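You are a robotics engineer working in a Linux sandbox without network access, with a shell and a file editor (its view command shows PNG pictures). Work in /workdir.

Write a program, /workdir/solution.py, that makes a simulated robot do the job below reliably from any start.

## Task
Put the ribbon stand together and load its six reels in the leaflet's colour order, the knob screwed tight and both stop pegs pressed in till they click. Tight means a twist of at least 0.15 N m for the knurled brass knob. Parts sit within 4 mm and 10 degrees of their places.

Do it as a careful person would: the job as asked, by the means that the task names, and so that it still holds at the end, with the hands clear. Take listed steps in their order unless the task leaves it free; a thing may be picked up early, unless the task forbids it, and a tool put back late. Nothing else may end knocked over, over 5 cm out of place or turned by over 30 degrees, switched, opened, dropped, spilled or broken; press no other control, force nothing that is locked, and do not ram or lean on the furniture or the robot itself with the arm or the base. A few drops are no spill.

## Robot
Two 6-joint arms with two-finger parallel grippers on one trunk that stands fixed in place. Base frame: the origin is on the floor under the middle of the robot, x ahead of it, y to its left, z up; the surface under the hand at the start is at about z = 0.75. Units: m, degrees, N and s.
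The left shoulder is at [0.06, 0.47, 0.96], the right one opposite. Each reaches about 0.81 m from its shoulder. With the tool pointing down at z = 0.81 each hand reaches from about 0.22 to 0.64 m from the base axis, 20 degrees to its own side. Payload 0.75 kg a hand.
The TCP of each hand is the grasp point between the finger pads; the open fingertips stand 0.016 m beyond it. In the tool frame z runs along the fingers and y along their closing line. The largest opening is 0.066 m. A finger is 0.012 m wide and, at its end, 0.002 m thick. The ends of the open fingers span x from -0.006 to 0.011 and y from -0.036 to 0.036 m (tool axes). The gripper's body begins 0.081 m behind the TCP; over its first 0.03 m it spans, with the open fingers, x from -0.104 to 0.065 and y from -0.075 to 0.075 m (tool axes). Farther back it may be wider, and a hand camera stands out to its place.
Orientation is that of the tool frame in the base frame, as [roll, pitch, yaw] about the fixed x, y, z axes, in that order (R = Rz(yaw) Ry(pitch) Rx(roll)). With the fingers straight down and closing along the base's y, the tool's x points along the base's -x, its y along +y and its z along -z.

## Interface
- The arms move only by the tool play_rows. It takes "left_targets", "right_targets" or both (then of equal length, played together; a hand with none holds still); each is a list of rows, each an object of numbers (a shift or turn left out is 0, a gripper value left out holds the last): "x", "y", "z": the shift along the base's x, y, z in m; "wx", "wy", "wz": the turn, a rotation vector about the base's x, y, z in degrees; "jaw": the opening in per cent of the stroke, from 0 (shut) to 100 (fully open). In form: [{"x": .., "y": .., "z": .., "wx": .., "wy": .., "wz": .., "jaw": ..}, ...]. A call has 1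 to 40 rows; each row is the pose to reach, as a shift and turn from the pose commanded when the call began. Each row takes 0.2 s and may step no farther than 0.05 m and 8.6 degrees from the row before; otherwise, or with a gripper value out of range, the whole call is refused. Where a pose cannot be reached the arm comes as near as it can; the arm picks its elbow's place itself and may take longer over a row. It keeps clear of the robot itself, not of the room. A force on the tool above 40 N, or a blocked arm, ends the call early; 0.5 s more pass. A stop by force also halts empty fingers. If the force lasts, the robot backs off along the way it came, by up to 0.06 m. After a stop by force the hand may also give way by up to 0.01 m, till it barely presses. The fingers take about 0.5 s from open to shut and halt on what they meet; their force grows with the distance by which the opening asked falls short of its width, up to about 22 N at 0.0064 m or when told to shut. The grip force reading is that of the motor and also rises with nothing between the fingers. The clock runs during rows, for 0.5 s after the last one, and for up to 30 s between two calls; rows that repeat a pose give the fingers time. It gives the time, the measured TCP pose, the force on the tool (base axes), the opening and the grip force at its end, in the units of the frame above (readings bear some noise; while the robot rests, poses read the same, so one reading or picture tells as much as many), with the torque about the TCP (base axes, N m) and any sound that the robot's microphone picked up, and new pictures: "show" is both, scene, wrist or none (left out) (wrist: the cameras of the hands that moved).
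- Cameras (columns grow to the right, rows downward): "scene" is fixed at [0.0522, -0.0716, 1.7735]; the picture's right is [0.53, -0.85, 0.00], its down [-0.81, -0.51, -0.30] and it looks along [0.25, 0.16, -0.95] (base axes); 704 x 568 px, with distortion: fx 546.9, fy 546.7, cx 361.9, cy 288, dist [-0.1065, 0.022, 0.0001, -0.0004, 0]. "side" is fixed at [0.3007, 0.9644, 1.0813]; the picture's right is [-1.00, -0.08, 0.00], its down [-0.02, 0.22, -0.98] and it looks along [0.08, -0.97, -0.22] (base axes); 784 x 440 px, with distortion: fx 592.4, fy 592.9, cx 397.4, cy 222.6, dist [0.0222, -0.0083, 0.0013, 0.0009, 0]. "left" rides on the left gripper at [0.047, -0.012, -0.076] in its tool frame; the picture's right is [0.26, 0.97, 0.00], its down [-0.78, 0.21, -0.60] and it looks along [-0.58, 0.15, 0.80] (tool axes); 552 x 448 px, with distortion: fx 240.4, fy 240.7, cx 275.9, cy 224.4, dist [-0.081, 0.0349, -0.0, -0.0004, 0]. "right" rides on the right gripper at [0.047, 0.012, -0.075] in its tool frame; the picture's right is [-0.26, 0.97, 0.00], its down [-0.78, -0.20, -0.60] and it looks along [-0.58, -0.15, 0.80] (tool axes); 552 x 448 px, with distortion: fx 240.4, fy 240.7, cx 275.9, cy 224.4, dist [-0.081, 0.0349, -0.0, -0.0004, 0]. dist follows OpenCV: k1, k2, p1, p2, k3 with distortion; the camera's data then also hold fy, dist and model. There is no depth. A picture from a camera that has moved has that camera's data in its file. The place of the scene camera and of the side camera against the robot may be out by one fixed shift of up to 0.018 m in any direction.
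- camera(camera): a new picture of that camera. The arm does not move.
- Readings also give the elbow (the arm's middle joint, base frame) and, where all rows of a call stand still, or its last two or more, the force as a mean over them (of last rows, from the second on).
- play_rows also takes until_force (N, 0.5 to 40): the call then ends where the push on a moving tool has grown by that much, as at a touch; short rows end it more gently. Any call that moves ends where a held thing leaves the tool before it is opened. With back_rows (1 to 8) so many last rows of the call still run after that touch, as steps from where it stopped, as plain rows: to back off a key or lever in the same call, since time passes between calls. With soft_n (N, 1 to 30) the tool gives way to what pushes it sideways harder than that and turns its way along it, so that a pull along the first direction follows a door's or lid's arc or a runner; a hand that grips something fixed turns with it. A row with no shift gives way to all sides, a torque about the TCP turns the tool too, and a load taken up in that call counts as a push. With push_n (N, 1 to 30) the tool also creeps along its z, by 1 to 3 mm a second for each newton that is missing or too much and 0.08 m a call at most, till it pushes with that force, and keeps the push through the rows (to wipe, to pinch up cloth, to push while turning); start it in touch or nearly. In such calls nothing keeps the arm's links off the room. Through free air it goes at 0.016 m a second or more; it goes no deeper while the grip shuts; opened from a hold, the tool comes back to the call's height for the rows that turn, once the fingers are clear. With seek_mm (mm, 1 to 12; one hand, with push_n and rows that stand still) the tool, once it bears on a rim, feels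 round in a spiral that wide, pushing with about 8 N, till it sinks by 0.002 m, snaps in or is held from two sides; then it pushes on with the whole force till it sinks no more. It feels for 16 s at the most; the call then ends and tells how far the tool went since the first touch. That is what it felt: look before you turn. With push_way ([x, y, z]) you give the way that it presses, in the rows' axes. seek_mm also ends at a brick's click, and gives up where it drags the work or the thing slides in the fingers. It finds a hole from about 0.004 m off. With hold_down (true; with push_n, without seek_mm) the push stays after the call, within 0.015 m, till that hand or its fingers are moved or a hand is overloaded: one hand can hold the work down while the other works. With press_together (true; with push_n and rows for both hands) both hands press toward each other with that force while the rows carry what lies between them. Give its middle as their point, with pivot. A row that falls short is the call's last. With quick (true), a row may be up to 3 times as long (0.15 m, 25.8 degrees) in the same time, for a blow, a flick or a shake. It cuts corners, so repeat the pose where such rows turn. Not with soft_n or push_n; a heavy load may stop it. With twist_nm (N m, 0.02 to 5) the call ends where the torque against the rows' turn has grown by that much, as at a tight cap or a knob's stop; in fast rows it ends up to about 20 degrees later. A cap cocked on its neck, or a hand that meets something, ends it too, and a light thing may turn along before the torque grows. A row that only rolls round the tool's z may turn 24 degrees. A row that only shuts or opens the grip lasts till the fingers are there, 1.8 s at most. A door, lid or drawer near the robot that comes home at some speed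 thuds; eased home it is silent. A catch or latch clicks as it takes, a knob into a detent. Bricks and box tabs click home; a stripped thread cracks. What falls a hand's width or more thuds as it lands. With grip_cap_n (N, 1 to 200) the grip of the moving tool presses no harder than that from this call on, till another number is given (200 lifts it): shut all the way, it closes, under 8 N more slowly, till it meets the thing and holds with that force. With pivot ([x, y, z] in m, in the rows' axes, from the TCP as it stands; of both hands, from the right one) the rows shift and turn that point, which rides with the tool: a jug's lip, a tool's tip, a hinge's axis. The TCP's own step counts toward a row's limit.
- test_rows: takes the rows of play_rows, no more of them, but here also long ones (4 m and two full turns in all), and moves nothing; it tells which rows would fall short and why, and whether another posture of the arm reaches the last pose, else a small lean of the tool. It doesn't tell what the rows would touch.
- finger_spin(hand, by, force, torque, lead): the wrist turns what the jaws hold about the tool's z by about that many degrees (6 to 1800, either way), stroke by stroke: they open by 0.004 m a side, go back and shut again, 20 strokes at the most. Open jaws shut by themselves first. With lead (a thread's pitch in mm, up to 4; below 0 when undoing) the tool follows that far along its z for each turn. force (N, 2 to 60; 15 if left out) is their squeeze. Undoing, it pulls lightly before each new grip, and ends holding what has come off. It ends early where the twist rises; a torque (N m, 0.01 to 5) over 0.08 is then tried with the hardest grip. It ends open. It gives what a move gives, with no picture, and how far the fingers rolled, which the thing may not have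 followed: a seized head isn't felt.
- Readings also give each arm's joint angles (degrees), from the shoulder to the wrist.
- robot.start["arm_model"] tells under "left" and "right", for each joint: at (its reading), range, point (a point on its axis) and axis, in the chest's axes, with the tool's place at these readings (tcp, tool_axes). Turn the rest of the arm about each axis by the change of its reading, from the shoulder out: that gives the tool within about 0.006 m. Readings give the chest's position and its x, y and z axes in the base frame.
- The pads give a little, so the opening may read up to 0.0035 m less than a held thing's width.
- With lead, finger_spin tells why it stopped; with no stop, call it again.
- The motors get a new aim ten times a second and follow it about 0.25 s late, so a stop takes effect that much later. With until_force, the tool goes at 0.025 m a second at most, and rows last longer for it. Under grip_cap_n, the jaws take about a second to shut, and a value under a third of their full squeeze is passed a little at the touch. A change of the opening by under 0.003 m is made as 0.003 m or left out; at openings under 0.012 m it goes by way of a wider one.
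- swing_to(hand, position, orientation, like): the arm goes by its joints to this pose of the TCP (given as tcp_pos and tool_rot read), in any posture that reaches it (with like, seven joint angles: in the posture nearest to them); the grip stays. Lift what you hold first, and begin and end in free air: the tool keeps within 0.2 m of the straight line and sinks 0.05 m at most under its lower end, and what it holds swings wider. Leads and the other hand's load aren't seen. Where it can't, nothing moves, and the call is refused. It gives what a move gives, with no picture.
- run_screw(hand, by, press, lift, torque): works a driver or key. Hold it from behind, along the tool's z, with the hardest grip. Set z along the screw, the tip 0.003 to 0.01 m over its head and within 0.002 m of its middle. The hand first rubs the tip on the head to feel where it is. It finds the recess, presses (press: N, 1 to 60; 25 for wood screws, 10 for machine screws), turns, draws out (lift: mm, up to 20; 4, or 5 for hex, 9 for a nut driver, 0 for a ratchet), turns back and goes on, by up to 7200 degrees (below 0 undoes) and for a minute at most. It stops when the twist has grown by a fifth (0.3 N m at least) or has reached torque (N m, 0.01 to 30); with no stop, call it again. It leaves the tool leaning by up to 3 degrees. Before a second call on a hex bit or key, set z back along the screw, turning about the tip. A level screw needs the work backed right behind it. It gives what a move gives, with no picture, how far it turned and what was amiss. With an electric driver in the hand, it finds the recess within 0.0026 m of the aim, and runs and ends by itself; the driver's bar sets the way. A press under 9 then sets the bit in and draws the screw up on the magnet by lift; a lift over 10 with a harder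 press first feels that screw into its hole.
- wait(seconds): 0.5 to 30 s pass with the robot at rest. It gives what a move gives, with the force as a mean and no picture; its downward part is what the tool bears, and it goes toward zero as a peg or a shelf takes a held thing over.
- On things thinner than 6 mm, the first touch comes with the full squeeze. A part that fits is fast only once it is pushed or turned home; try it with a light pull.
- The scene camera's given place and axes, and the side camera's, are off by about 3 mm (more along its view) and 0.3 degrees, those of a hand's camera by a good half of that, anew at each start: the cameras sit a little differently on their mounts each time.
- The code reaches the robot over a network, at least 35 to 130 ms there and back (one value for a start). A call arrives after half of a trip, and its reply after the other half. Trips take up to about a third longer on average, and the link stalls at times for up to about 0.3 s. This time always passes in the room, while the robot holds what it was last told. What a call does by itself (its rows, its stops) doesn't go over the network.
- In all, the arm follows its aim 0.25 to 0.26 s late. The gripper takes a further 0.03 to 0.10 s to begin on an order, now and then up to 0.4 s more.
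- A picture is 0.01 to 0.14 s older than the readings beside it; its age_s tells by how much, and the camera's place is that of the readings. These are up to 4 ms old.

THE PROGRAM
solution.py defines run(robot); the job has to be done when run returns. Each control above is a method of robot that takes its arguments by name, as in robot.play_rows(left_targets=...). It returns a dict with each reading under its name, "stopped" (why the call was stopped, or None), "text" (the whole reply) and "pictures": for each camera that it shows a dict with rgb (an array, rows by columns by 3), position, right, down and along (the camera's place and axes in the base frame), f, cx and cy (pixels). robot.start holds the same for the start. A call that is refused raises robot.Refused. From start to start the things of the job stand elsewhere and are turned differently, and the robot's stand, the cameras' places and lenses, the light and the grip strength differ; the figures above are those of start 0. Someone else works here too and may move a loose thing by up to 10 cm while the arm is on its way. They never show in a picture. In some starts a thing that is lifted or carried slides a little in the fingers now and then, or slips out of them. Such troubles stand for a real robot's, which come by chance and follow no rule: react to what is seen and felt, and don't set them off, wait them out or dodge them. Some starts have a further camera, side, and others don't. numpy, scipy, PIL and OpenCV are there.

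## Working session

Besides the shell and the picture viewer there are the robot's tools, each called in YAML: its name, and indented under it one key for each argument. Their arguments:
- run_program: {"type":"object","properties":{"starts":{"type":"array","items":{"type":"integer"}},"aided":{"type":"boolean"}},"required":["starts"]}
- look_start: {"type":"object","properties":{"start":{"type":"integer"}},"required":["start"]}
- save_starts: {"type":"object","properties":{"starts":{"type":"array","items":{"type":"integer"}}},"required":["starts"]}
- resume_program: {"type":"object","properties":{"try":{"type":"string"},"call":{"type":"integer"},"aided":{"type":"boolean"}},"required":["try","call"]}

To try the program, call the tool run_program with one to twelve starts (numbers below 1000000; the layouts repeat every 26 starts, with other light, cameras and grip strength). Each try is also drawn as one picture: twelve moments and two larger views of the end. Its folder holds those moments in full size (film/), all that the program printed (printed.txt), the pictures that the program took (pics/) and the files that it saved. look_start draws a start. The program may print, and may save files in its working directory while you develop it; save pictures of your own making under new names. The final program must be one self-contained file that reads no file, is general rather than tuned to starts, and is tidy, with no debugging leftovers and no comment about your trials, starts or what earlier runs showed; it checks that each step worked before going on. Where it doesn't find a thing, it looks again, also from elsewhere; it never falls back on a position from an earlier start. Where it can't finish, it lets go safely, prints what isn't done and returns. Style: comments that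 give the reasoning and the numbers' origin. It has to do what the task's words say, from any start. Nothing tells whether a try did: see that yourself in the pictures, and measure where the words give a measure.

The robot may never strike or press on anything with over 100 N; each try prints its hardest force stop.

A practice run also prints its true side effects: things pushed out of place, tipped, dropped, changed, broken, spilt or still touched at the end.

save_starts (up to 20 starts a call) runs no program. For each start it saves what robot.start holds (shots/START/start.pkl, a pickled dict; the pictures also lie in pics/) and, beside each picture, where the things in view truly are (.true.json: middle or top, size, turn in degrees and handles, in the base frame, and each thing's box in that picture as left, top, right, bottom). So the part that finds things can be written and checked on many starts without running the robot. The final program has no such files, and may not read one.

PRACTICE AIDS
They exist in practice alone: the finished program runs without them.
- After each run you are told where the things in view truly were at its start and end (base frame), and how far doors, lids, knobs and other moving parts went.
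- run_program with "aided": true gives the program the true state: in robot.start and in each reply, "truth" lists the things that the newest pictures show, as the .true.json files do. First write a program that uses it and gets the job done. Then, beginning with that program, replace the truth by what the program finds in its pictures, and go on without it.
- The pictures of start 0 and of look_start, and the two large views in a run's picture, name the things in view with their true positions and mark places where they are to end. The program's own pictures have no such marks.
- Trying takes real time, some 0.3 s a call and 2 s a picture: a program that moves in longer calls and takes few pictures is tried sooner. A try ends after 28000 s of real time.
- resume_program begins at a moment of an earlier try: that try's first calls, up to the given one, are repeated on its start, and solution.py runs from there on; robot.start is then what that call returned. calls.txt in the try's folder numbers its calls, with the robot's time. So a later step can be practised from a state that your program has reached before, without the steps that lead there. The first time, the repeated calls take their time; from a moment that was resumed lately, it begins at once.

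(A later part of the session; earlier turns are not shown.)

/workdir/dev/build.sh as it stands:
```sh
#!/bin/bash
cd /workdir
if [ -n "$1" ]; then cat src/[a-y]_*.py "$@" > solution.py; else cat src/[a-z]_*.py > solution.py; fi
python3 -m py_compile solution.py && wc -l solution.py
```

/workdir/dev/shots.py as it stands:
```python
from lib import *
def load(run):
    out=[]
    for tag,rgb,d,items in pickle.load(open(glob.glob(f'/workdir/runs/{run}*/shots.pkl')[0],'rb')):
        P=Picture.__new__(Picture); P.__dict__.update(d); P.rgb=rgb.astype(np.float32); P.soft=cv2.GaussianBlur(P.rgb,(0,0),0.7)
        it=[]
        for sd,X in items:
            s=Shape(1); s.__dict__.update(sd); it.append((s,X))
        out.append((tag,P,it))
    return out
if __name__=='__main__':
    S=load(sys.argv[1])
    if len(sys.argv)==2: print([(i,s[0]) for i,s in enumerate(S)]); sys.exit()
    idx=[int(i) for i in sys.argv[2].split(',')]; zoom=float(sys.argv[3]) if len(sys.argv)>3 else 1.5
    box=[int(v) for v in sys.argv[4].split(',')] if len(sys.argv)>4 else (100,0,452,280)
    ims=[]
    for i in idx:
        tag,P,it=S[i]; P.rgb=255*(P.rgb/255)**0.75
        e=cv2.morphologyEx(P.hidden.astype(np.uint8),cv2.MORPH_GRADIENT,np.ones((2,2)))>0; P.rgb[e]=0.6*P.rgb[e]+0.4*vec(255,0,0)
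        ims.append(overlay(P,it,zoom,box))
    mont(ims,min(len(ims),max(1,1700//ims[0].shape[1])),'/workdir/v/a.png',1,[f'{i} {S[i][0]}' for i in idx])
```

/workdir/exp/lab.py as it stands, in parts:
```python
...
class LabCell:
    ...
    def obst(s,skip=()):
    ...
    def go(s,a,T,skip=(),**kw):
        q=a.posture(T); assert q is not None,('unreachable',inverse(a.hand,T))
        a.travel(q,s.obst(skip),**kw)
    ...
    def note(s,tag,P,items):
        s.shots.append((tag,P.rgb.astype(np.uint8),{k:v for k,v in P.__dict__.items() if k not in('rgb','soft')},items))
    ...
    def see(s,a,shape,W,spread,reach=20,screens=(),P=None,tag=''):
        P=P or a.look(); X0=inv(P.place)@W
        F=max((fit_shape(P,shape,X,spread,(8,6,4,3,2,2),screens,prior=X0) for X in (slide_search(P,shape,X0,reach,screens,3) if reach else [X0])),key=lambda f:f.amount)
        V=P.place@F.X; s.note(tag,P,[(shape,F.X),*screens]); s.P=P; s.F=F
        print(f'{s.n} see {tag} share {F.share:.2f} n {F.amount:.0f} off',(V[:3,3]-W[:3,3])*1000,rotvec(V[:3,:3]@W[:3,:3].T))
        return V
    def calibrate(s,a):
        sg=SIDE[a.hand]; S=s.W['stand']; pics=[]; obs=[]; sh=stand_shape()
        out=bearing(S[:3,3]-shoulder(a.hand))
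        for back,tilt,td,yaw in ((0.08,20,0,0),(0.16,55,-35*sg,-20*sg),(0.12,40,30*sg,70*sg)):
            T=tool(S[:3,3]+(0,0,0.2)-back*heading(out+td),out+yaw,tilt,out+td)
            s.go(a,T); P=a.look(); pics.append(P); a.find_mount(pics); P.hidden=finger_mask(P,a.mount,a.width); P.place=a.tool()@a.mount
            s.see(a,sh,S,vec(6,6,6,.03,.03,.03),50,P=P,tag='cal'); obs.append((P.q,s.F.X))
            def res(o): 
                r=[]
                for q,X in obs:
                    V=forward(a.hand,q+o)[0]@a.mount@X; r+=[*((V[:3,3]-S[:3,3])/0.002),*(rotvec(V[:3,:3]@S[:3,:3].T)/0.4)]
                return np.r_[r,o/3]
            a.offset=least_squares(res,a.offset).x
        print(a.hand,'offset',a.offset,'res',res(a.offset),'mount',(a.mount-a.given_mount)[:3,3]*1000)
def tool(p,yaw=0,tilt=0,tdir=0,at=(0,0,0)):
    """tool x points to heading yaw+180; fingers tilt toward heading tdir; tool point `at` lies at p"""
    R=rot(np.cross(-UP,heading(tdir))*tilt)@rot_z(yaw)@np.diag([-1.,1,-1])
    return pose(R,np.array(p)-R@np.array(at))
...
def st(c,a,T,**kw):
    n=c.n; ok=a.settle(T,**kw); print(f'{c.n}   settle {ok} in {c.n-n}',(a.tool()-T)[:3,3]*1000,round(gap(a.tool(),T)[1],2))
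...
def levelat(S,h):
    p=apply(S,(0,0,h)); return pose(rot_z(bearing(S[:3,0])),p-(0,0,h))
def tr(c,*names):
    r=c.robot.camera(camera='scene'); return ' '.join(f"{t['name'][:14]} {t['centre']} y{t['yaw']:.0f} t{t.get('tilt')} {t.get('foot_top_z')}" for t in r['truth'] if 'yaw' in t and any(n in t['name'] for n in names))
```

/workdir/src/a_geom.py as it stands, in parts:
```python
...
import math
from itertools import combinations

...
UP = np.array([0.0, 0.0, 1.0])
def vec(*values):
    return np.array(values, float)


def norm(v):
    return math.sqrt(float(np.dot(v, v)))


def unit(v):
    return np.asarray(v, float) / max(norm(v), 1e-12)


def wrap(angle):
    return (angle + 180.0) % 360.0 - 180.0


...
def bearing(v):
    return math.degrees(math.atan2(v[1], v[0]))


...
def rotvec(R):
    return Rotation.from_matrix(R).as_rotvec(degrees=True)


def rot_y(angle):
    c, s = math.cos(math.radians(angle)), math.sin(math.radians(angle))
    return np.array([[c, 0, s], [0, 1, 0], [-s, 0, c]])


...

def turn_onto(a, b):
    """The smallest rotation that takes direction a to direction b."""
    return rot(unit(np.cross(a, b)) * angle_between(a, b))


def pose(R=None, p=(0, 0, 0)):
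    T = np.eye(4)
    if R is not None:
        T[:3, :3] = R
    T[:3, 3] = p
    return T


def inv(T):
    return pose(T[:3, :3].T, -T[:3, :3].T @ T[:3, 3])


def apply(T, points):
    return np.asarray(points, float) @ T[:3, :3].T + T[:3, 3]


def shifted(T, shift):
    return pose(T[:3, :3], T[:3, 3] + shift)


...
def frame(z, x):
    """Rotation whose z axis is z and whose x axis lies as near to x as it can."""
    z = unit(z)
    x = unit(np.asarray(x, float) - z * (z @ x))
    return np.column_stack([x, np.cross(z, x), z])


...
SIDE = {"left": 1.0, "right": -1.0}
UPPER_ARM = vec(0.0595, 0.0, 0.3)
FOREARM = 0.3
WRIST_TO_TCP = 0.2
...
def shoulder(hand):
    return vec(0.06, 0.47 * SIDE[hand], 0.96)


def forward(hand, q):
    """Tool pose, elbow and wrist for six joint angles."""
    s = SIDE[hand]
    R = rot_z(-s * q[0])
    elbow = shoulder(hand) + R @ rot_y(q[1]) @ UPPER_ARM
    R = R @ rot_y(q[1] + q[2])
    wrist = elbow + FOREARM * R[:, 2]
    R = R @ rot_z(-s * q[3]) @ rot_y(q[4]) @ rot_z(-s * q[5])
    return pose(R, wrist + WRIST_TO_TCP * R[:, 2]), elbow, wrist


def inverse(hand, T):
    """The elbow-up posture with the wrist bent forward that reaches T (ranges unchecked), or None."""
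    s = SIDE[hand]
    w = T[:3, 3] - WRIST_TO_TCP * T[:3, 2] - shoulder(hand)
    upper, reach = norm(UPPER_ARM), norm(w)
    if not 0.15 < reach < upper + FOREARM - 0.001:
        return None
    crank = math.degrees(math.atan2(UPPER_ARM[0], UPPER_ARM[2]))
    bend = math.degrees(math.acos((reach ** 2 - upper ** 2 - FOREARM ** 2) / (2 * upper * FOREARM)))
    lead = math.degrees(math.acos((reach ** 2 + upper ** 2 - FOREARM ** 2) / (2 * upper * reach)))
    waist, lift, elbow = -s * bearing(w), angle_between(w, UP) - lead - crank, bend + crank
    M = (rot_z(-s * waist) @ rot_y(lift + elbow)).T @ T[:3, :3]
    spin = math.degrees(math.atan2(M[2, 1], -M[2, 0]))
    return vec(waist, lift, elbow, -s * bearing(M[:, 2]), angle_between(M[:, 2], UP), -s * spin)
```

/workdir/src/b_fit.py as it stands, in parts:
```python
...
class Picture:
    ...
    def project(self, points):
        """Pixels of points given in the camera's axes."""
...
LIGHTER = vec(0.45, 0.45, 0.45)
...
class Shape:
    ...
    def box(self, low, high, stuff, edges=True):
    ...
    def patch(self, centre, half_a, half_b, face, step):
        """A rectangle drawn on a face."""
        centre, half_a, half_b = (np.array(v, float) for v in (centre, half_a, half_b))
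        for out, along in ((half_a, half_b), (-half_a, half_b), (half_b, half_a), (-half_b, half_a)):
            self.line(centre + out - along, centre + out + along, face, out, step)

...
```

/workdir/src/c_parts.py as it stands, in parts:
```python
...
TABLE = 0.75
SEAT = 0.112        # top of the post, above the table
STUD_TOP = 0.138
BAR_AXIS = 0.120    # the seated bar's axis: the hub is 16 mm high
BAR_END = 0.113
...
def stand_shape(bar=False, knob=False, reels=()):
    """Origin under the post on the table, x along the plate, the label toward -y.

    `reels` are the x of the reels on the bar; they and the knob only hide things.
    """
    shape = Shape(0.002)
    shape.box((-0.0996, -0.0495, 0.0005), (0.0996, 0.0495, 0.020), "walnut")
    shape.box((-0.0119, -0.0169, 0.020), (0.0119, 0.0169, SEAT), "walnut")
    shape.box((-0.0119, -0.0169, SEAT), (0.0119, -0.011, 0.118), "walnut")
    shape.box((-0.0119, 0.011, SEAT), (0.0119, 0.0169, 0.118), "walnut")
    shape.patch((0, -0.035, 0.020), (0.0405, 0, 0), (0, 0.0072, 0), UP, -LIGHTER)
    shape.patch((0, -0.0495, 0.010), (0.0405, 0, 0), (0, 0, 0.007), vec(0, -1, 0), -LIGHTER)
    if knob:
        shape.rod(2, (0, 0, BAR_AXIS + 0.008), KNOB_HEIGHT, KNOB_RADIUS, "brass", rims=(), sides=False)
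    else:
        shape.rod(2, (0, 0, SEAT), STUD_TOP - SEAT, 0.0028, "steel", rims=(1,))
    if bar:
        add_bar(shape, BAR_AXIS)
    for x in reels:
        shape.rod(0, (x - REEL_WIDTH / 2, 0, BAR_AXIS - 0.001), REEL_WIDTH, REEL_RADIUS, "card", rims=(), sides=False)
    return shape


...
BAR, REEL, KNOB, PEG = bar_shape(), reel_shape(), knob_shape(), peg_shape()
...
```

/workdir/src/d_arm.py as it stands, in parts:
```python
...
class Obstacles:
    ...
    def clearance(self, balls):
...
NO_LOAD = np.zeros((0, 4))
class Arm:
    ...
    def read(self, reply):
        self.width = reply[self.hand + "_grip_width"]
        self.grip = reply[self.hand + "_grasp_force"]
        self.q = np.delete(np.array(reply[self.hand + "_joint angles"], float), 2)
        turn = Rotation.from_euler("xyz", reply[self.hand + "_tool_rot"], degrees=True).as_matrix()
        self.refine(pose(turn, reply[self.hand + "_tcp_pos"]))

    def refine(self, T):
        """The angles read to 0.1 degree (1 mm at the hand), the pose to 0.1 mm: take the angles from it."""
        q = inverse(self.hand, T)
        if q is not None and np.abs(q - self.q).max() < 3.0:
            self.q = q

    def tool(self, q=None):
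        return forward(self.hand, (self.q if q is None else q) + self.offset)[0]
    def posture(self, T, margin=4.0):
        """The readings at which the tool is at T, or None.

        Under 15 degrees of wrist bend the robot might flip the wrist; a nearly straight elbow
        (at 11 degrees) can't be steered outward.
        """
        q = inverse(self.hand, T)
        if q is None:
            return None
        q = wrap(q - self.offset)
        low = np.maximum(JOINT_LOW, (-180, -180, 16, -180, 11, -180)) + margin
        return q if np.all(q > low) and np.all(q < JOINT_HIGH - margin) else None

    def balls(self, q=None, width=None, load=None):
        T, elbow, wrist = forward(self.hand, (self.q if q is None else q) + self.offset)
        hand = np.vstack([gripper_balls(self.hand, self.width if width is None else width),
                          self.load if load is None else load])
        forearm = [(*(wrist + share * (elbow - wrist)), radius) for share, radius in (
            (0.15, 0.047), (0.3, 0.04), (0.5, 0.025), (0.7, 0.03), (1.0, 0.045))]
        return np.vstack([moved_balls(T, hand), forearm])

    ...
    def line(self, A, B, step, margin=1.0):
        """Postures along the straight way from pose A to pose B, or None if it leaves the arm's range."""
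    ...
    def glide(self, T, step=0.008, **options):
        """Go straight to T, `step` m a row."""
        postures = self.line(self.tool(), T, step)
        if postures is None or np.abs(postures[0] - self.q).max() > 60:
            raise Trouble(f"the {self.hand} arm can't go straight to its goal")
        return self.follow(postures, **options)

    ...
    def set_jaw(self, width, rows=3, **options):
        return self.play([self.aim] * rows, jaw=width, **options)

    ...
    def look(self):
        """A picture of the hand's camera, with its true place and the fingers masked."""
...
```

```bash
cd /workdir
python3 - <<'EOF'
s=open('/workdir/src/a_geom.py').read()
a=s.index('def rot_y('); b=s.index('def turn_onto(')
s=s[:a]+'''def about(axis, angle):
    """The rotation about axis 0, 1 or 2. Like pose, inv, forward and inverse, it takes one or many."""
    c, s = np.cos(np.radians(angle)), np.sin(np.radians(angle))
    i, j = (axis + 1) % 3, (axis + 2) % 3
    R = np.zeros(np.shape(angle) + (3, 3))
    R[..., axis, axis], R[..., i, i], R[..., j, j], R[..., j, i], R[..., i, j] = 1.0, c, c, s, -s
    return R


rot_x, rot_y, rot_z = (partial(about, axis) for axis in range(3))


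'''+s[b:]
a=s.index('def pose('); b=s.index('def apply(')
s=s[:a]+'''def pose(R=None, p=(0, 0, 0)):
    R = np.eye(3) if R is None else R
    T = np.zeros(np.broadcast_shapes(R.shape[:-2], np.shape(p)[:-1]) + (4, 4))
    T[..., :3, :3], T[..., :3, 3], T[..., 3, 3] = R, p, 1.0
    return T


def inv(T):
    return np.linalg.inv(T)


'''+s[b:]
s=s.replace('''    return pose(T[:3, :3], T[:3, 3] + shift)''','''    return pose(T[..., :3, :3], T[..., :3, 3] + shift)''')
s=s.replace('''    return math.degrees(math.atan2(v[1], v[0]))''','''    return np.degrees(np.arctan2(v[..., 1], v[..., 0]))''')
s=s.replace('from itertools import combinations','from functools import partial\nfrom itertools import combinations')
a=s.index('def forward(')
s=s[:a]+'''def forward(hand, q):
    """Tool pose, elbow and wrist for six joint angles."""
    s = SIDE[hand]
    R = rot_z(-s * q[..., 0])
    elbow = shoulder(hand) + R @ rot_y(q[..., 1]) @ UPPER_ARM
    R = R @ rot_y(q[..., 1] + q[..., 2])
    wrist = elbow + FOREARM * R[..., 2]
    R = R @ rot_z(-s * q[..., 3]) @ rot_y(q[..., 4]) @ rot_z(-s * q[..., 5])
    return pose(R, wrist + WRIST_TO_TCP * R[..., 2]), elbow, wrist


def inverse(hand, T):
    """The elbow-up posture with the wrist bent forward that reaches T, ranges unchecked.

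    Out of reach it gives a straight elbow, which lies outside the range that is used.
    """
    def arccos(x):
        return np.degrees(np.arccos(np.clip(x, -1.0, 1.0)))

    s = SIDE[hand]
    w = T[..., :3, 3] - WRIST_TO_TCP * T[..., :3, 2] - shoulder(hand)
    upper, reach = norm(UPPER_ARM), np.linalg.norm(w, axis=-1)
    crank = arccos(UPPER_ARM[2] / upper)
    elbow = crank + arccos((reach ** 2 - upper ** 2 - FOREARM ** 2) / (2 * upper * FOREARM))
    lift = arccos(w[..., 2] / reach) - crank - arccos((reach ** 2 + upper ** 2 - FOREARM ** 2) / (2 * upper * reach))
    M = np.swapaxes(rot_z(bearing(w)) @ rot_y(lift + elbow), -1, -2) @ T[..., :3, :3]
    spin = bearing(M[..., 2, :] * (-1, 1, 1))
    return np.stack([-s * bearing(w), lift, elbow, -s * bearing(M[..., 2]), arccos(M[..., 2, 2]), -s * spin], -1)
'''
open('/workdir/src/a_geom.py','w').write(s)

s=open('/workdir/src/c_parts.py').read()
s=s.replace('SEAT = 0.112  ','SEAT = 0.115  ').replace('STUD_TOP = 0.138','STUD_TOP = 0.141').replace('BAR_AXIS = 0.120','BAR_AXIS = 0.123')
a=s.index('    shape.box((-0.0996'); b=s.index('    if knob:')
s=s[:a]+'''    shape.box((-0.0996, -0.0495, 0.0035), (0.0996, 0.0495, PLATE_TOP), "walnut")
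    shape.box((-0.0119, -0.0169, PLATE_TOP), (0.0119, 0.0169, SEAT), "walnut")
    shape.box((-0.0119, -0.0169, SEAT), (0.0119, -0.011, SEAT + 0.006), "walnut")
    shape.box((-0.0119, 0.011, SEAT), (0.0119, 0.0169, SEAT + 0.006), "walnut")
    shape.patch((0, -0.035, PLATE_TOP), (0.0405, 0, 0), (0, 0.0072, 0), UP, -LIGHTER)
    shape.patch((0, -0.0495, 0.013), (0.0405, 0, 0), (0, 0, 0.007), vec(0, -1, 0), -LIGHTER)
'''+s[b:]
s=s.replace('SEAT = 0.115  ','PLATE_TOP = 0.023   # the plate stands on 3 mm feet\nSEAT = 0.115  ')
open('/workdir/src/c_parts.py','w').write(s)

s=open('/workdir/src/d_arm.py').read()
s=s.replace('if q is not None and np.abs(q - self.q).max() < 3.0:','if np.abs(q - self.q).max() < 3.0:')
s=s.replace('''        q = inverse(self.hand, T)
        if q is None:
            return None
        q = wrap(q - self.offset)
''','''        q = wrap(inverse(self.hand, T) - self.offset)
''').replace('(-180, -180, 16, -180, 11, -180)','(-180, -180, 18 - self.offset[2], -180, 11, -180)')
open('/workdir/src/d_arm.py','w').write(s)
s=open('/workdir/exp/lab.py').read()
s=s.replace("def calibrate(s,a):","def calibrate(s,a,sh=None):").replace("obs=[]; sh=stand_shape()","obs=[]; sh=sh or stand_shape()")
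open('/workdir/exp/lab.py','w').write(s)
EOF
cat > dev/a_tmp.py <<'EOF'
from lib import *
q=np.random.default_rng(0).uniform(-1,1,(5,6))*vec(60,30,30,100,30,150)+vec(0,0,90,0,60,0)
for h in SIDE: print(np.abs(inverse(h,forward(h,q)[0])-q).max(), np.abs(inverse(h,forward(h,q[0])[0])-q[0]).max())
for k in range(26):
    s=pickle.load(open(f'/workdir/shots/{k}/start.pkl','rb'))
    if k<6: print(s['chest position'], list(s['pictures']), s['pictures']['scene']['position'])
print([k for k in s])
EOF
python3 dev/a_tmp.py; tail -2 runs/021_start24/calls.txt
cat > exp/e14.py <<'EOF'
def probe(c,a,T):
    s=forward(a.hand,a.aim)[0]; row=dict(zip(("x","y","z","wx","wy","wz"),map(float,np.r_[T[:3,3]-s[:3,3],rotvec(T[:3,:3]@s[:3,:3].T)])))
    return c.robot.test_rows(**{a.hand+'_targets':[row]})
def job(c,L,R):
    S=c.W['stand']=pose(rot_z(75),(0.496,0.205,TABLE)); c.W['cross bar']=S@pose(None,(0,0,BAR_AXIS)); c.W['knob']=S@pose(None,(0,0,.14)); sh=stand_shape(True,True)
    c.W['ribbon stand leaflet']=pose(rot_z(-89),(0.705,0.155,0.883))
    L.set_jaw(0.066); c.calibrate(L,sh)
    F=c.W['ribbon stand leaflet']@pose(rot_x(54))
    for u,v,d in ((0.09,-0.105,0.16),(0.09,-0.105,0.26)):
        p=apply(F,(u,v,0)); best=[]
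        for roll in range(-60,61,15):
          for side in (-15,0,15,30):
            C=pose(frame(-F[:3,2]+side/57*F[:3,0],F[:3,0])@rot_x(-18)@rot_z(roll),p+d*unit(F[:3,2]-side/57*F[:3,0])); T=C@inv(L.mount); q=L.posture(T)
            if q is not None and c.obst().clearance(L.balls(q))>0.015: best.append((abs(roll)/3+abs(side),len(best),T))
        if best: c.go(L,min(best)[2]); P=L.look(); c.note('leaflet',P,[]); print('leaflet',c.n,min(best)[0])
    c.go(L,tool((0.33,0.25,0.9),0)); print('READY',c.n)
    r=probe(c,L,tool((0.216,0.1,0.775),-90)); print(r['text'],list(r))
    r=probe(c,L,tool((0.26,0.1,0.775),-90)); print(r['text'])
EOF
dev/build.sh exp/lab.py exp/e14.py
```

```text
7.105427357601002e-14 5.684341886080802e-14
7.105427357601002e-14 5.684341886080802e-14
[0.0001, -0.0003, 0.9599] ['scene', 'right', 'left', 'side'] [ 0.0522 -0.0716  1.7735]
[0.0003, -0.0001, 0.9601] ['scene', 'right', 'left', 'side'] [ 0.5672 -0.0092  1.7414]
[-0.0, 0.0002, 0.9599] ['scene', 'right', 'left', 'side'] [ 0.2344 -0.146   1.7204]
[-0.0001, 0.0, 0.9601] ['scene', 'right', 'left', 'side'] [-0.0682  0.0868  2.0702]
[-0.0, 0.0, 0.96] ['scene', 'right', 'left', 'side'] [0.4525 0.0276 1.7535]
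[0.0, 0.0001, 0.9598] ['scene', 'right', 'left', 'side'] [-0.0116  0.2257  1.7141]
['stopped', 'text', 't', 'left_tcp_pos', 'left_tool_rot', 'left_ft_force', 'left_wrist_torque', 'left_grip_width', 'left_grasp_force', 'left_joint angles', 'left_elbow', 'right_tcp_pos', 'right_tool_rot', 'right_ft_force', 'right_wrist_torque', 'right_grip_width', 'right_grasp_force', 'right_joint angles', 'right_elbow', 'chest position', 'chest axes', 'pictures', 'arm_model']
304 261.0 s play_rows
305 261.1 s camera
993 solution.py
```

resume_program:
  try: "021_start24"
  call: 305
  aided: true

```text
start 24: the program ran to its end; ended at 303 s after 22 calls; force stops 0; side effects: none; picture: runs/022_start24/film.png
truly, at the start (base frame, m): ribbon stand base middle [0.498, 0.205, 0.82], turned 81.0 degrees; cross bar middle [0.264, 0.002, 0.758], turned -93.0 degrees; purple ribbon reel middle [0.366, 0.127, 0.762], turned -115.0 degrees; blue ribbon reel middle [0.56, 0.431, 0.762], turned -168.0 degrees; green ribbon reel middle [0.366, -0.107, 0.762], turned 96.0 degrees; yellow ribbon reel middle [0.328, 0.359, 0.762], turned 79.0 degrees; pink ribbon reel middle [0.545, -0.023, 0.762], turned -25.0 degrees; red ribbon reel middle [0.528, -0.123, 0.762], turned 174.0 degrees; knurled brass knob middle [0.413, 0.062, 0.758], turned -6.0 degrees; stop peg middle [0.47, 0.021, 0.756], turned 102.0 degrees; stop peg middle [0.438, -0.095, 0.756], turned 15.0 degrees; peg block middle [0.35, 0.025, 0.758], turned -90.0 degrees; spacer strip middle [0.37, -0.35, 0.754], turned -88.0 degrees; purple album page middle [0.545, -0.34, 0.77], turned -89.0 degrees; spacer strip middle [0.37, -0.403, 0.754], turned -91.0 degrees; spacer strip middle [0.37, -0.456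, 0.754], turned -89.0 degrees
truly, at the end (base frame, m): ribbon stand base middle [0.496, 0.205, 0.82], turned 75.0 degrees; cross bar middle [0.496, 0.205, 0.873], turned -105.0 degrees; purple ribbon reel middle [0.366, 0.127, 0.762], turned -115.0 degrees; blue ribbon reel middle [0.56, 0.431, 0.762], turned -168.0 degrees; green ribbon reel middle [0.366, -0.107, 0.762], turned 96.0 degrees; yellow ribbon reel middle [0.328, 0.359, 0.762], turned 79.0 degrees; pink ribbon reel middle [0.545, -0.023, 0.762], turned -25.0 degrees; red ribbon reel middle [0.528, -0.123, 0.762], turned 174.0 degrees; knurled brass knob middle [0.496, 0.205, 0.889], turned -4.0 degrees; stop peg middle [0.47, 0.021, 0.756], turned 102.0 degrees; stop peg middle [0.438, -0.095, 0.756], turned 15.0 degrees; peg block middle [0.35, 0.025, 0.758], turned -90.0 degrees; teal t-shirt middle [0.412, 0.552, 0.772], its own corners (two of the hem, then the upper outer ends) [[0.361, 0.545, 0.755], [0.38, 0.554, 0.752], [0.45, 0.495, 0.751], [0.328, 0.63, 0.751]], the middle of its top edge [0.46, 0.597, 0.752], 23% lying open; album back board middle [0.37, -0.65, 0.788], turned -90.0 degrees; spacer strip middle [0.37, -0.509, 0.754], turned -92.0 degrees; spacer strip middle [0.37, -0.456, 0.754], turned -89.0 degrees
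6 see cal share 0.93 n 390 off [-1.57  1.04 -2.97] [ 0.43  0.66 -0.17]
8 see cal share 0.87 n 324 off [-4.41  2.33 -5.91] [1.   1.02 0.37]
11 see cal share 0.88 n 392 off [-0.16 -2.41  1.11] [-0.26  0.34 -0.25]
left offset [-1.19 -0.2  -0.3   2.85  0.73 -2.48] res [-0.24  0.4   0.31  0.51  1.08 -0.04  0.26  0.12  0.35  0.86  0.6   0.01  0.12 -0.4   0.45 -0.28  0.91 -0.34 -0.4  -0.07 -0.1   0.95  0.24 -0.83] mount [ 1.43  1.07 -0.86]
leaflet 14 10.0
READY 17
left hand would fall short: row 1 (row 1: the arm would meet the robot's body; short by 0.045 m and 18.0 degrees; no clear posture reaches the last pose from here) ['stopped', 'text', 'left hand would fall short', 'truth', 'pictures']
every row is in reach
```

```bash
cd /workdir && python3 dev/shots.py 022 3 3 0,0,552,448; tail -2 runs/022_start24/calls.txt
```

```text
326 302.4 s test_rows
327 302.5 s test_rows
```

View /workdir/v/a.png

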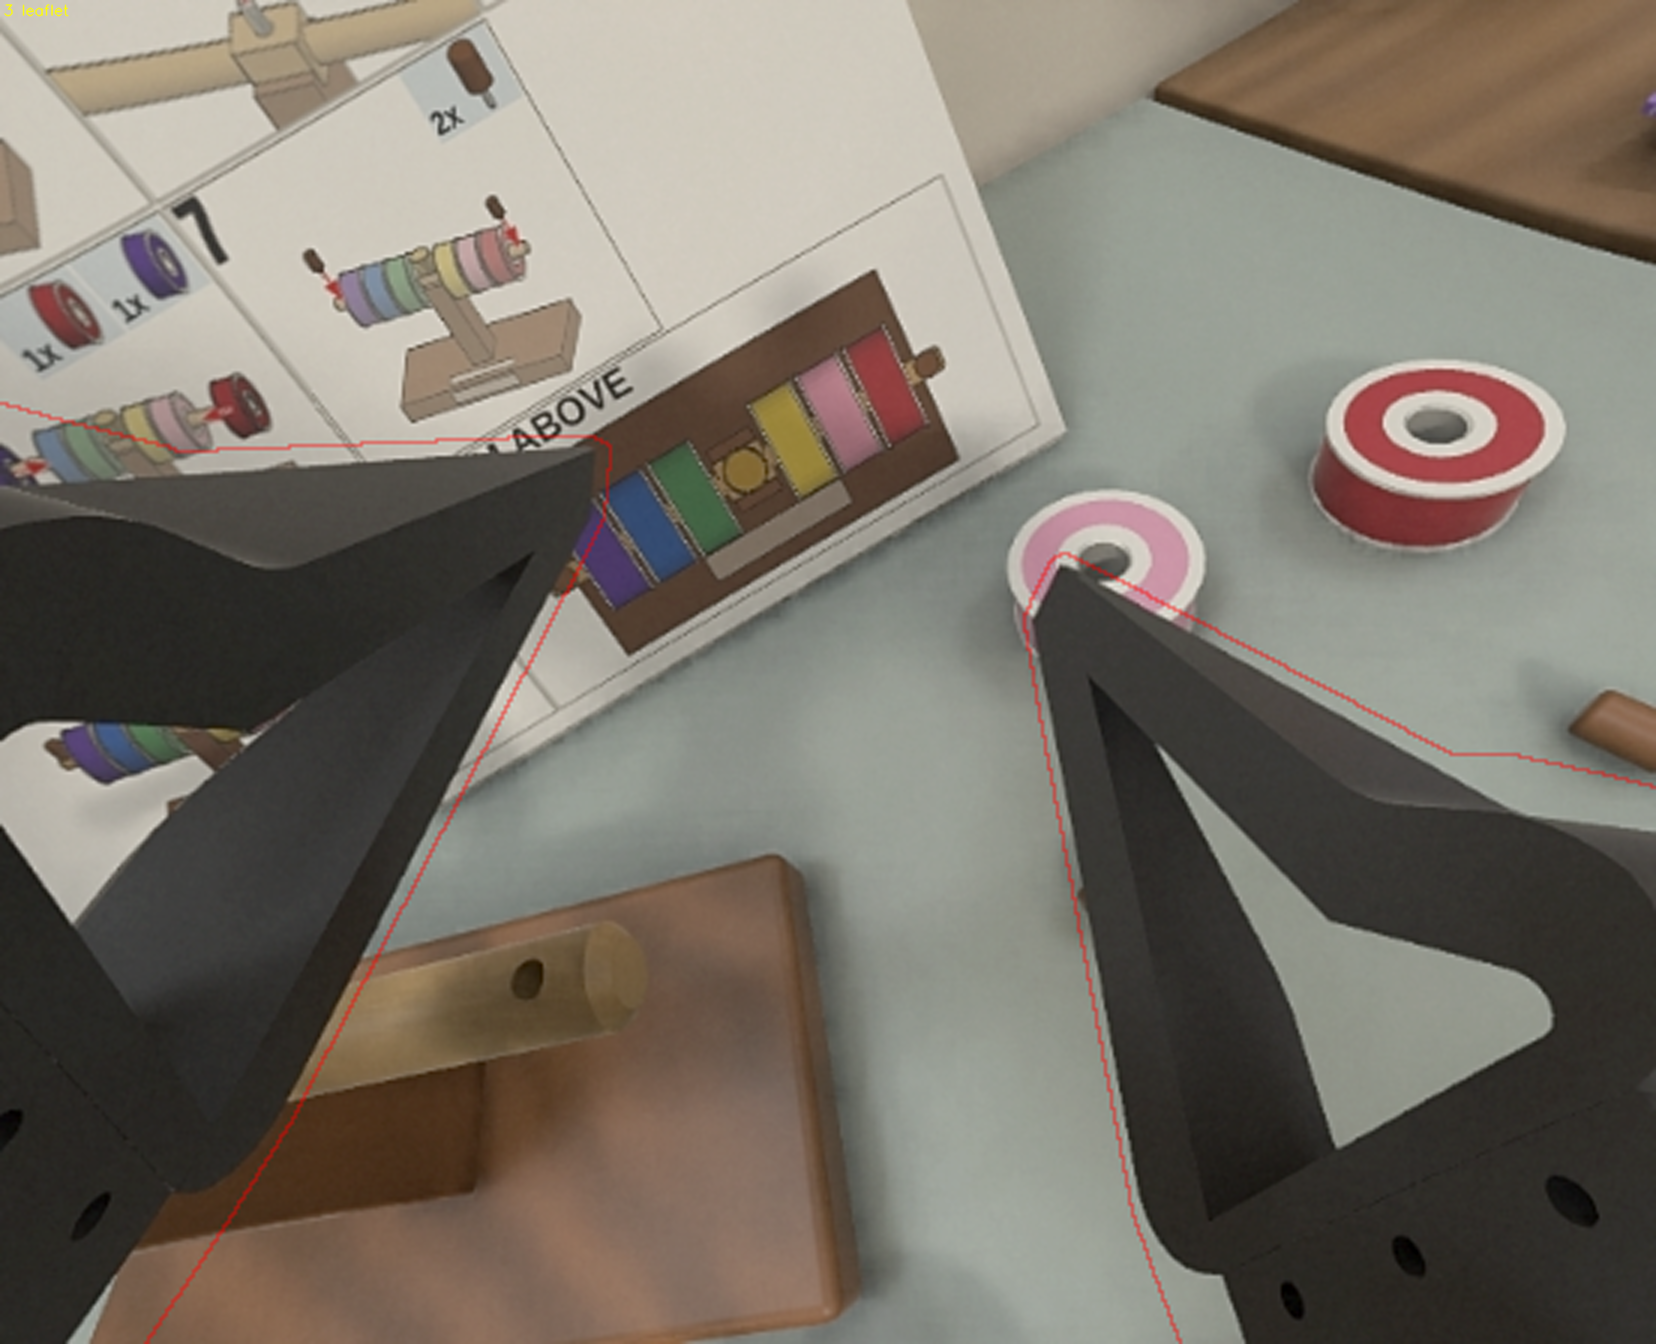

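```bash
cd /workdir && cp runs/022_start24/state.pkl v/state.pkl && cat > dev/a_tmp.py <<'EOF'
from shots import *
tag,P,_=load('022')[3]
F=pose(rot_z(-89),(0.705,0.155,0.883))@pose(rot_x(54))
u,v=np.meshgrid(np.arange(0.02,0.21,0.000125),np.arange(-0.06,-0.16,-0.000125))
px=P.project(apply(inv(P.place)@F,np.stack([u,v,0*u],-1))).astype(np.float32)
im=cv2.remap(P.rgb,px[...,0],px[...,1],cv2.INTER_CUBIC).clip(0,255).astype(np.uint8)
for x in range(0,im.shape[1],100): cv2.line(im,(x,0),(x,15),(255,0,0),1); cv2.putText(im,str(x),(x,30),0,0.4,(255,0,0))
cv2.imwrite('v/a.png',im[...,::-1])
EOF
python3 dev/a_tmp.py
```

```text
(no output)
```

View /workdir/v/a.png

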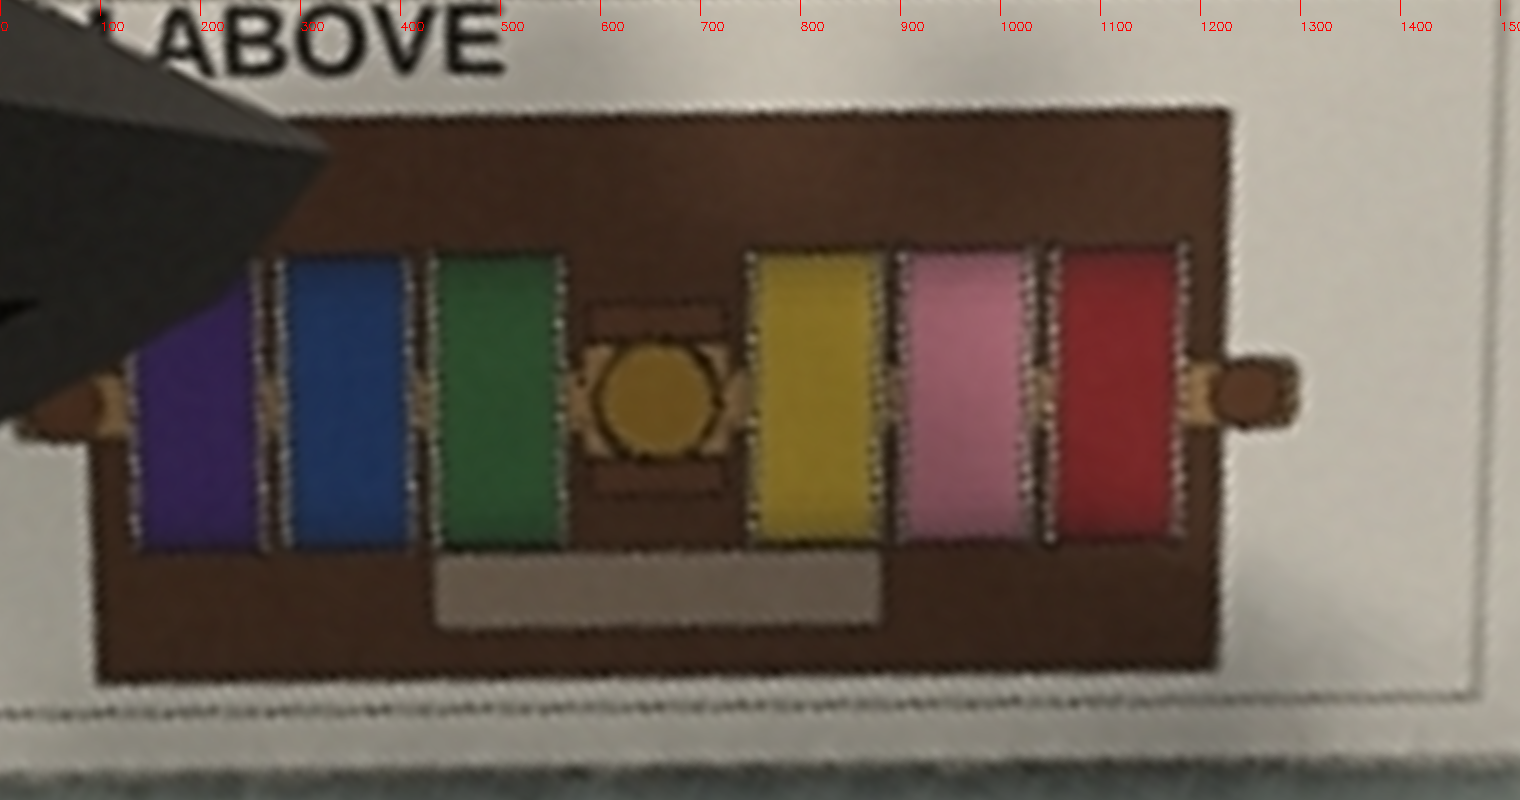

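```bash
cd /workdir && cat > exp/e15.py <<'EOF'
def probe(c,a,T):
    s=forward(a.hand,a.aim)[0]; row=dict(zip(("x","y","z","wx","wy","wz"),map(float,np.r_[T[:3,3]-s[:3,3],rotvec(T[:3,:3]@s[:3,:3].T)])))
    return c.robot.test_rows(**{a.hand+'_targets':[row]})['text']
def aligned(T0,H,point,axis):
    z=T0[:3,:3]@H[:3,2]; R=turn_onto(z*np.sign(z@axis),axis)@T0[:3,:3]; return pose(R,point-R@H[:3,3])
def keepout(c,L):
    out=[]
    for y,z,yaw,tilt,td in ((.1,.775,0,0,0),(.1,.775,-90,0,0),(.1,.775,-45,0,0),(.1,.775,-170,0,0),(.1,.775,-135,0,0),(.1,.775,0,30,0),(.1,.775,-45,30,-45),(.1,.775,-90,30,-90),(.1,.775,-170,30,-170),
        (.1,.81,-90,0,0),(.1,.84,-90,0,0),(.1,.86,-90,0,0),(.1,.88,-90,0,0),(.0,.775,-90,0,0),(.25,.775,-90,0,0),(.25,.775,0,0,0),(.1,.775,-90,-30,-90),(.1,.775,0,-20,0),(.1,.775,0,45,0),(.6,.775,0,0,0)):
        lo,hi=0.15,0.40
        for k in range(7):
            m=(lo+hi)/2; t=probe(c,L,tool((m,y,z),yaw,tilt,td))
            if 'body' in t: lo=m
            else: hi=m; last=t
        out.append((tool((hi,y,z),yaw,tilt,td),L.width)); print(y,z,yaw,tilt,td,round(hi,3),last[:10])
    pickle.dump(out,open('keep.pkl','wb'))
def load(c,L,name,x,tau,release=0.090):
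    S=c.W['stand']; sh=stand_shape(True,True,c.on); W=pose(None,c.W[name][:3,3]); at=(0.004,0,0.0085)
    ob=c.obst([name]); best=[]
    for hd in range(-180,180,15):
        q=L.posture(tool(W[:3,3],hd,tau,hd,at),10)
        if q is not None: best.append((min(ob.clearance(L.balls(q,0.066)[16:]),0.02)-abs(q[3])*1e-4-abs(q[5])*2e-5,hd))
    hd=max(best)[1]; G=lambda back:tool(W[:3,3],hd,tau,hd,(0.004,0,0.0085+back))
    c.go(L,G(0.07),jaw=0.066)
    W=c.see(L,REEL,W,vec(1,1,.1,.02,.02,.002),30,tag='reel'); st(c,L,G(0.03),way=G(0)[:3,2],within=0.001)
    W=c.see(L,REEL,pose(None,W[:3,3]),vec(1,1,.1,.005,.005,.002),6,tag='reel'); st(c,L,G(0),way=G(0)[:3,2],within=0.001)
    L.set_jaw(0,4); print('w',L.width,L.grip); H=inv(L.tool())@W
    L.glide(shifted(L.tool(),(0,0,0.04)))
    def held(P=None):
        nonlocal H
        V=c.see(L,REEL,L.tool()@H,vec(8,8,.1,.004,.004,.004),0,P=P,tag='held'); H=inv(L.tool())@V; print('  H',H[:3,3]*1000,H[:3,2]); return V
    held(); L.load=np.array([(*H[:3,3],0.03)]); end=np.sign(x)
    inward=lambda:-end*S[:3,0]
    goal=lambda x,z=0:aligned(tool((0,0,0),bearing(inward())+180,90-tau,bearing(inward())),H,apply(S,(end*x,0,BAR_AXIS+z)),inward())
    c.go(L,goal(0.16,0),skip=[name]); print('q',L.q)
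    def both(tag):
        nonlocal S
        P=L.look(); V=held(P); S=c.see(L,sh,levelat(S,.12),vec(.5,.5,3,.01,.01,.005),12,[(REEL,c.F.X)],P,tag=tag); r=inv(S)@V; print('  rel',r[:3,3]*1000-(0,0,123),r[:3,2],'F',c.reply['left_ft_force']); S=levelat(S,.12)
    both('peek'); st(c,L,goal(0.132),tip=H[:3,3],way=inward(),within=0.0007); both('front')
    for xx in (0.118,0.104,release):
        L.glide(goal(xx),0.003); both('in')
    L.set_jaw(0.066); L.load=NO_LOAD; W=L.tool()@H
    tip=(0.0094,0,0.016); push=lambda x:tool(apply(S,(end*x,0,BAR_AXIS)),bearing(inward())+180,90-tau,bearing(inward()),tip)
    L.glide(push(release+0.012+0.015)); print(tr(c,name,'stand base'))
    L.set_jaw(0.024)
    def onbar(W):
        nonlocal S
        P=L.look(); W=c.see(L,REEL,W,vec(2,2,.1,.002,.002,.005),8,P=P,tag='on'); S=c.see(L,sh,levelat(S,.12),vec(.5,.5,3,.01,.01,.005),12,[(REEL,c.F.X)],P,tag='st'); r=inv(S)@W; print('  rel',r[:3,3]*1000-(0,0,123),r[:3,2],tr(c,name,'stand base')); S=levelat(S,.12)
    onbar(W)
    L.glide(push(abs(x)+0.012),0.004); print('tip',apply(inv(S)@L.tool(),tip)*1000); onbar(S@pose(rot_y(90),(x,0,BAR_AXIS-0.001)))
    L.glide(push(0.135),0.008); onbar(S@pose(rot_y(90),(x,0,BAR_AXIS-0.001))); c.on.append(x); c.W['stand']=S; c.W[name]=S@pose(rot_y(90),(x,0,BAR_AXIS))
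def job(c,L,R):
    keepout(c,L); c.on=[]
    load(c,L,'yellow',0.028,28); print('DONE',c.n)
EOF
dev/build.sh exp/lab.py exp/e15.py
```

```text
1029 solution.py
```

resume_program:
  try: "022_start24"
  call: 325
  aided: true

```text
start 24: the program ran to its end; ended at 363 s after 184 calls; force stops 0; side effects: none; picture: runs/023_start24/film.png
truly, at the start (base frame, m): ribbon stand base middle [0.498, 0.205, 0.82], turned 81.0 degrees; cross bar middle [0.264, 0.002, 0.758], turned -93.0 degrees; purple ribbon reel middle [0.366, 0.127, 0.762], turned -115.0 degrees; blue ribbon reel middle [0.56, 0.431, 0.762], turned -168.0 degrees; green ribbon reel middle [0.366, -0.107, 0.762], turned 96.0 degrees; yellow ribbon reel middle [0.328, 0.359, 0.762], turned 79.0 degrees; pink ribbon reel middle [0.545, -0.023, 0.762], turned -25.0 degrees; red ribbon reel middle [0.528, -0.123, 0.762], turned 174.0 degrees; knurled brass knob middle [0.413, 0.062, 0.758], turned -6.0 degrees; stop peg middle [0.47, 0.021, 0.756], turned 102.0 degrees; stop peg middle [0.438, -0.095, 0.756], turned 15.0 degrees; peg block middle [0.35, 0.025, 0.758], turned -90.0 degrees; spacer strip middle [0.37, -0.35, 0.754], turned -88.0 degrees; purple album page middle [0.545, -0.34, 0.77], turned -89.0 degrees; spacer strip middle [0.37, -0.403, 0.754], turned -91.0 degrees; spacer strip middle [0.37, -0.456, 0.754], turned -89.0 degrees
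truly, at the end (base frame, m): ribbon stand base middle [0.496, 0.205, 0.82], turned 75.0 degrees; cross bar middle [0.496, 0.205, 0.873], turned -105.0 degrees; purple ribbon reel middle [0.366, 0.127, 0.762], turned -115.0 degrees; blue ribbon reel middle [0.56, 0.431, 0.762], turned -168.0 degrees; green ribbon reel middle [0.366, -0.107, 0.762], turned 96.0 degrees; yellow ribbon reel middle [0.503, 0.232, 0.872], turned -15.0 degrees; pink ribbon reel middle [0.545, -0.023, 0.762], turned -25.0 degrees; red ribbon reel middle [0.528, -0.123, 0.762], turned 174.0 degrees; knurled brass knob middle [0.496, 0.205, 0.889], turned -4.0 degrees; stop peg middle [0.47, 0.021, 0.756], turned 102.0 degrees; stop peg middle [0.438, -0.095, 0.756], turned 15.0 degrees; teal t-shirt middle [0.412, 0.552, 0.772], its own corners (two of the hem, then the upper outer ends) [[0.361, 0.545, 0.755], [0.38, 0.554, 0.752], [0.45, 0.495, 0.751], [0.328, 0.63, 0.751]], the middle of its top edge [0.46, 0.597, 0.752], 23% lying open; ribbon stand leaflet middle [0.705, 0.155, 0.883], turned -89.0 degrees; album back board middle [0.37, -0.65, 0.788], turned -90.0 degrees; spacer strip middle [0.37, -0.509, 0.754], turned -92.0 degrees; spacer strip middle [0.37, -0.456, 0.754], turned -89.0 degrees
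n 127 off [-0.41  1.12 -0.3 ] [ 0.19 -0.    0.  ]
  H [ 4.63 -0.1   8.18] [-0.48  0.01 -0.88]
q [-6.25 49.7  68.66 51.23 93.69 57.25]
19 see held share 0.95 n 121 off [-0.   -0.03 -0.09] [ 0.05 -0.01  0.01]
  H [ 4.57 -0.1   8.25] [-0.48  0.01 -0.88]
19 see peek share 0.92 n 242 off [1.16 0.52 2.66] [ 0.04 -0.31 -0.05]
  rel [161.67  -0.07  -3.17] [1. 0. 0.] F [-8.2, -1.1, 2.6]
22   settle True in 3 [-0.34  0.63 -0.25] 0.46
23 see held share 0.99 n 126 off [-0.01  0.02  0.08] [-0.06  0.02 -0.06]
  H [ 4.63 -0.09  8.19] [-0.48  0.01 -0.88]
23 see front share 0.93 n 220 off [ 0.57 -0.89  0.14] [ 0.11 -0.44 -0.02]
  rel [134.11   0.59  -1.16] [ 1. -0. -0.] F [13.1, 2.0, -4.3]
25 see held share 1.00 n 127 off [ 0.   -0.01 -0.02] [ 0.01 -0.    0.03]
  H [ 4.61 -0.09  8.21] [-0.48  0.01 -0.88]
25 see in share 0.89 n 233 off [ 1.1   0.37 -0.27] [ 0.15 -0.55 -0.04]
  rel [118.2   -0.64  -0.63] [ 1.    0.01 -0.01] F [10.9, 0.9, -4.1]
27 see held share 1.00 n 127 off [0.01 0.   0.01] [-0.01  0.    0.  ]
  H [ 4.61 -0.1   8.2 ] [-0.48  0.01 -0.88]
27 see in share 0.85 n 213 off [ 1.21  0.5  -0.12] [ 0.08 -0.57 -0.06]
  rel [105.44   0.69  -0.31] [ 1.    0.01 -0.01] F [12.8, 1.7, -4.5]
29 see held share 0.88 n 112 off [0.   0.02 0.06] [-0.04  0.01  0.01]
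  H [ 4.65 -0.1   8.16] [-0.48  0.01 -0.88]
29 see in share 0.82 n 226 off [ 1.2  -0.08  0.44] [-0.4  -0.35  0.08]
  rel [89.46 -0.37  0.02] [ 1.    0.01 -0.  ] F [12.6, 1.1, -3.7]
ribbon stand b [0.496, 0.205, 0.82] y75 t0 [0.75, 0.891] yellow ribbon  [0.519, 0.29, 0.872] y-15 t90 [0.836, 0.907]
33 see on share 0.94 n 142 off [ 0.18  2.22 -0.37] [ 0.02 -0.01  0.21]
33 see st share 0.88 n 174 off [ 0.38 -0.95  0.05] [-0.28 -0.35  0.08]
  rel [89.95 -0.23 -0.14] [1.   0.01 0.  ] ribbon stand b [0.496, 0.205, 0.82] y75 t0 [0.75, 0.891] yellow ribbon  [0.519, 0.29, 0.872] y-15 t90 [0.836, 0.907]
tip [ 39.91  -0.37 123.51]
35 see on share 0.83 n 90 off [0.59 1.01 0.1 ] [-0.3   0.08  0.56]
35 see st share 0.69 n 128 off [ 0.99  0.13 -0.77] [-0.54 -0.38  0.03]
  rel [27.85 -0.49  0.08] [1.   0.01 0.  ] ribbon stand b [0.496, 0.205, 0.82] y75 t0 [0.75, 0.891] yellow ribbon  [0.503, 0.232, 0.872] y-15 t90 [0.835, 0.908]
37 see on share 0.87 n 113 off [0.6  0.22 1.05] [-0.28  0.07  0.64]
37 see st share 0.95 n 243 off [ 0.48 -2.25  0.13] [-0.2  -0.42 -0.13]
  rel [30.23 -0.39 -0.03] [ 1.    0.01 -0.  ] ribbon stand b [0.496, 0.205, 0.82] y75 t0 [0.75, 0.891] yellow ribbon  [0.503, 0.232, 0.872] y-15 t90 [0.835, 0.908]
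DONE 37
```

```bash
cd /workdir && cp runs/023_start24/state.pkl v/state.pkl; head -30 runs/023_start24/printed.txt | cut -c1-150; tail -1 runs/023_start24/calls.txt; python3 dev/shots.py 023 0,1,4,6,10,13,14,16,18 1.0 0,0,552,448
```

```text
0.1 0.775 0 0 0 0.205 every row 
0.1 0.775 -90 0 0 0.238 every row 
0.1 0.775 -45 0 0 0.24 every row 
0.1 0.775 -170 0 0 0.216 every row 
0.1 0.775 -135 0 0 0.238 every row 
0.1 0.775 0 30 0 0.275 every row 
0.1 0.775 -45 30 -45 0.265 every row 
0.1 0.775 -90 30 -90 0.254 every row 
0.1 0.775 -170 30 -170 0.193 every row 
0.1 0.81 -90 0 0 0.23 every row 
0.1 0.84 -90 0 0 0.216 every row 
0.1 0.86 -90 0 0 0.152 every row 
0.1 0.88 -90 0 0 0.152 every row 
0.0 0.775 -90 0 0 0.24 every row 
0.25 0.775 -90 0 0 0.238 every row 
0.25 0.775 0 0 0 0.205 every row 
0.1 0.775 -90 -30 -90 0.254 every row 
0.1 0.775 0 -20 0 0.191 every row 
0.1 0.775 0 45 0 0.283 every row 
0.6 0.775 0 0 0 0.207 every row 
5 see reel share 1.00 n 139 off [1.54 0.66 1.88] [ 0.13 -0.24  0.  ]
8   settle True in 3 [ 1.03 -0.26  0.74] 0.55
9 see reel share 1.00 n 149 off [ 0.04 -0.47  0.32] [ 0.14 -0.37 -0.  ]
12   settle True in 3 [ 0.42 -0.06  0.48] 0.26
w 0.0527 31.0
15 see held share 1.00 n 127 off [-0.41  1.12 -0.3 ] [ 0.19 -0.    0.  ]
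  H [ 4.63 -0.1   8.18] [-0.48  0.01 -0.88]
q [-6.25 49.7  68.66 51.23 93.69 57.25]
19 see held share 0.95 n 121 off [-0.   -0.03 -0.09] [ 0.05 -0.01  0.01]
  H [ 4.57 -0.1   8.25] [-0.48  0.01 -0.88]
509 362.7 s camera
```

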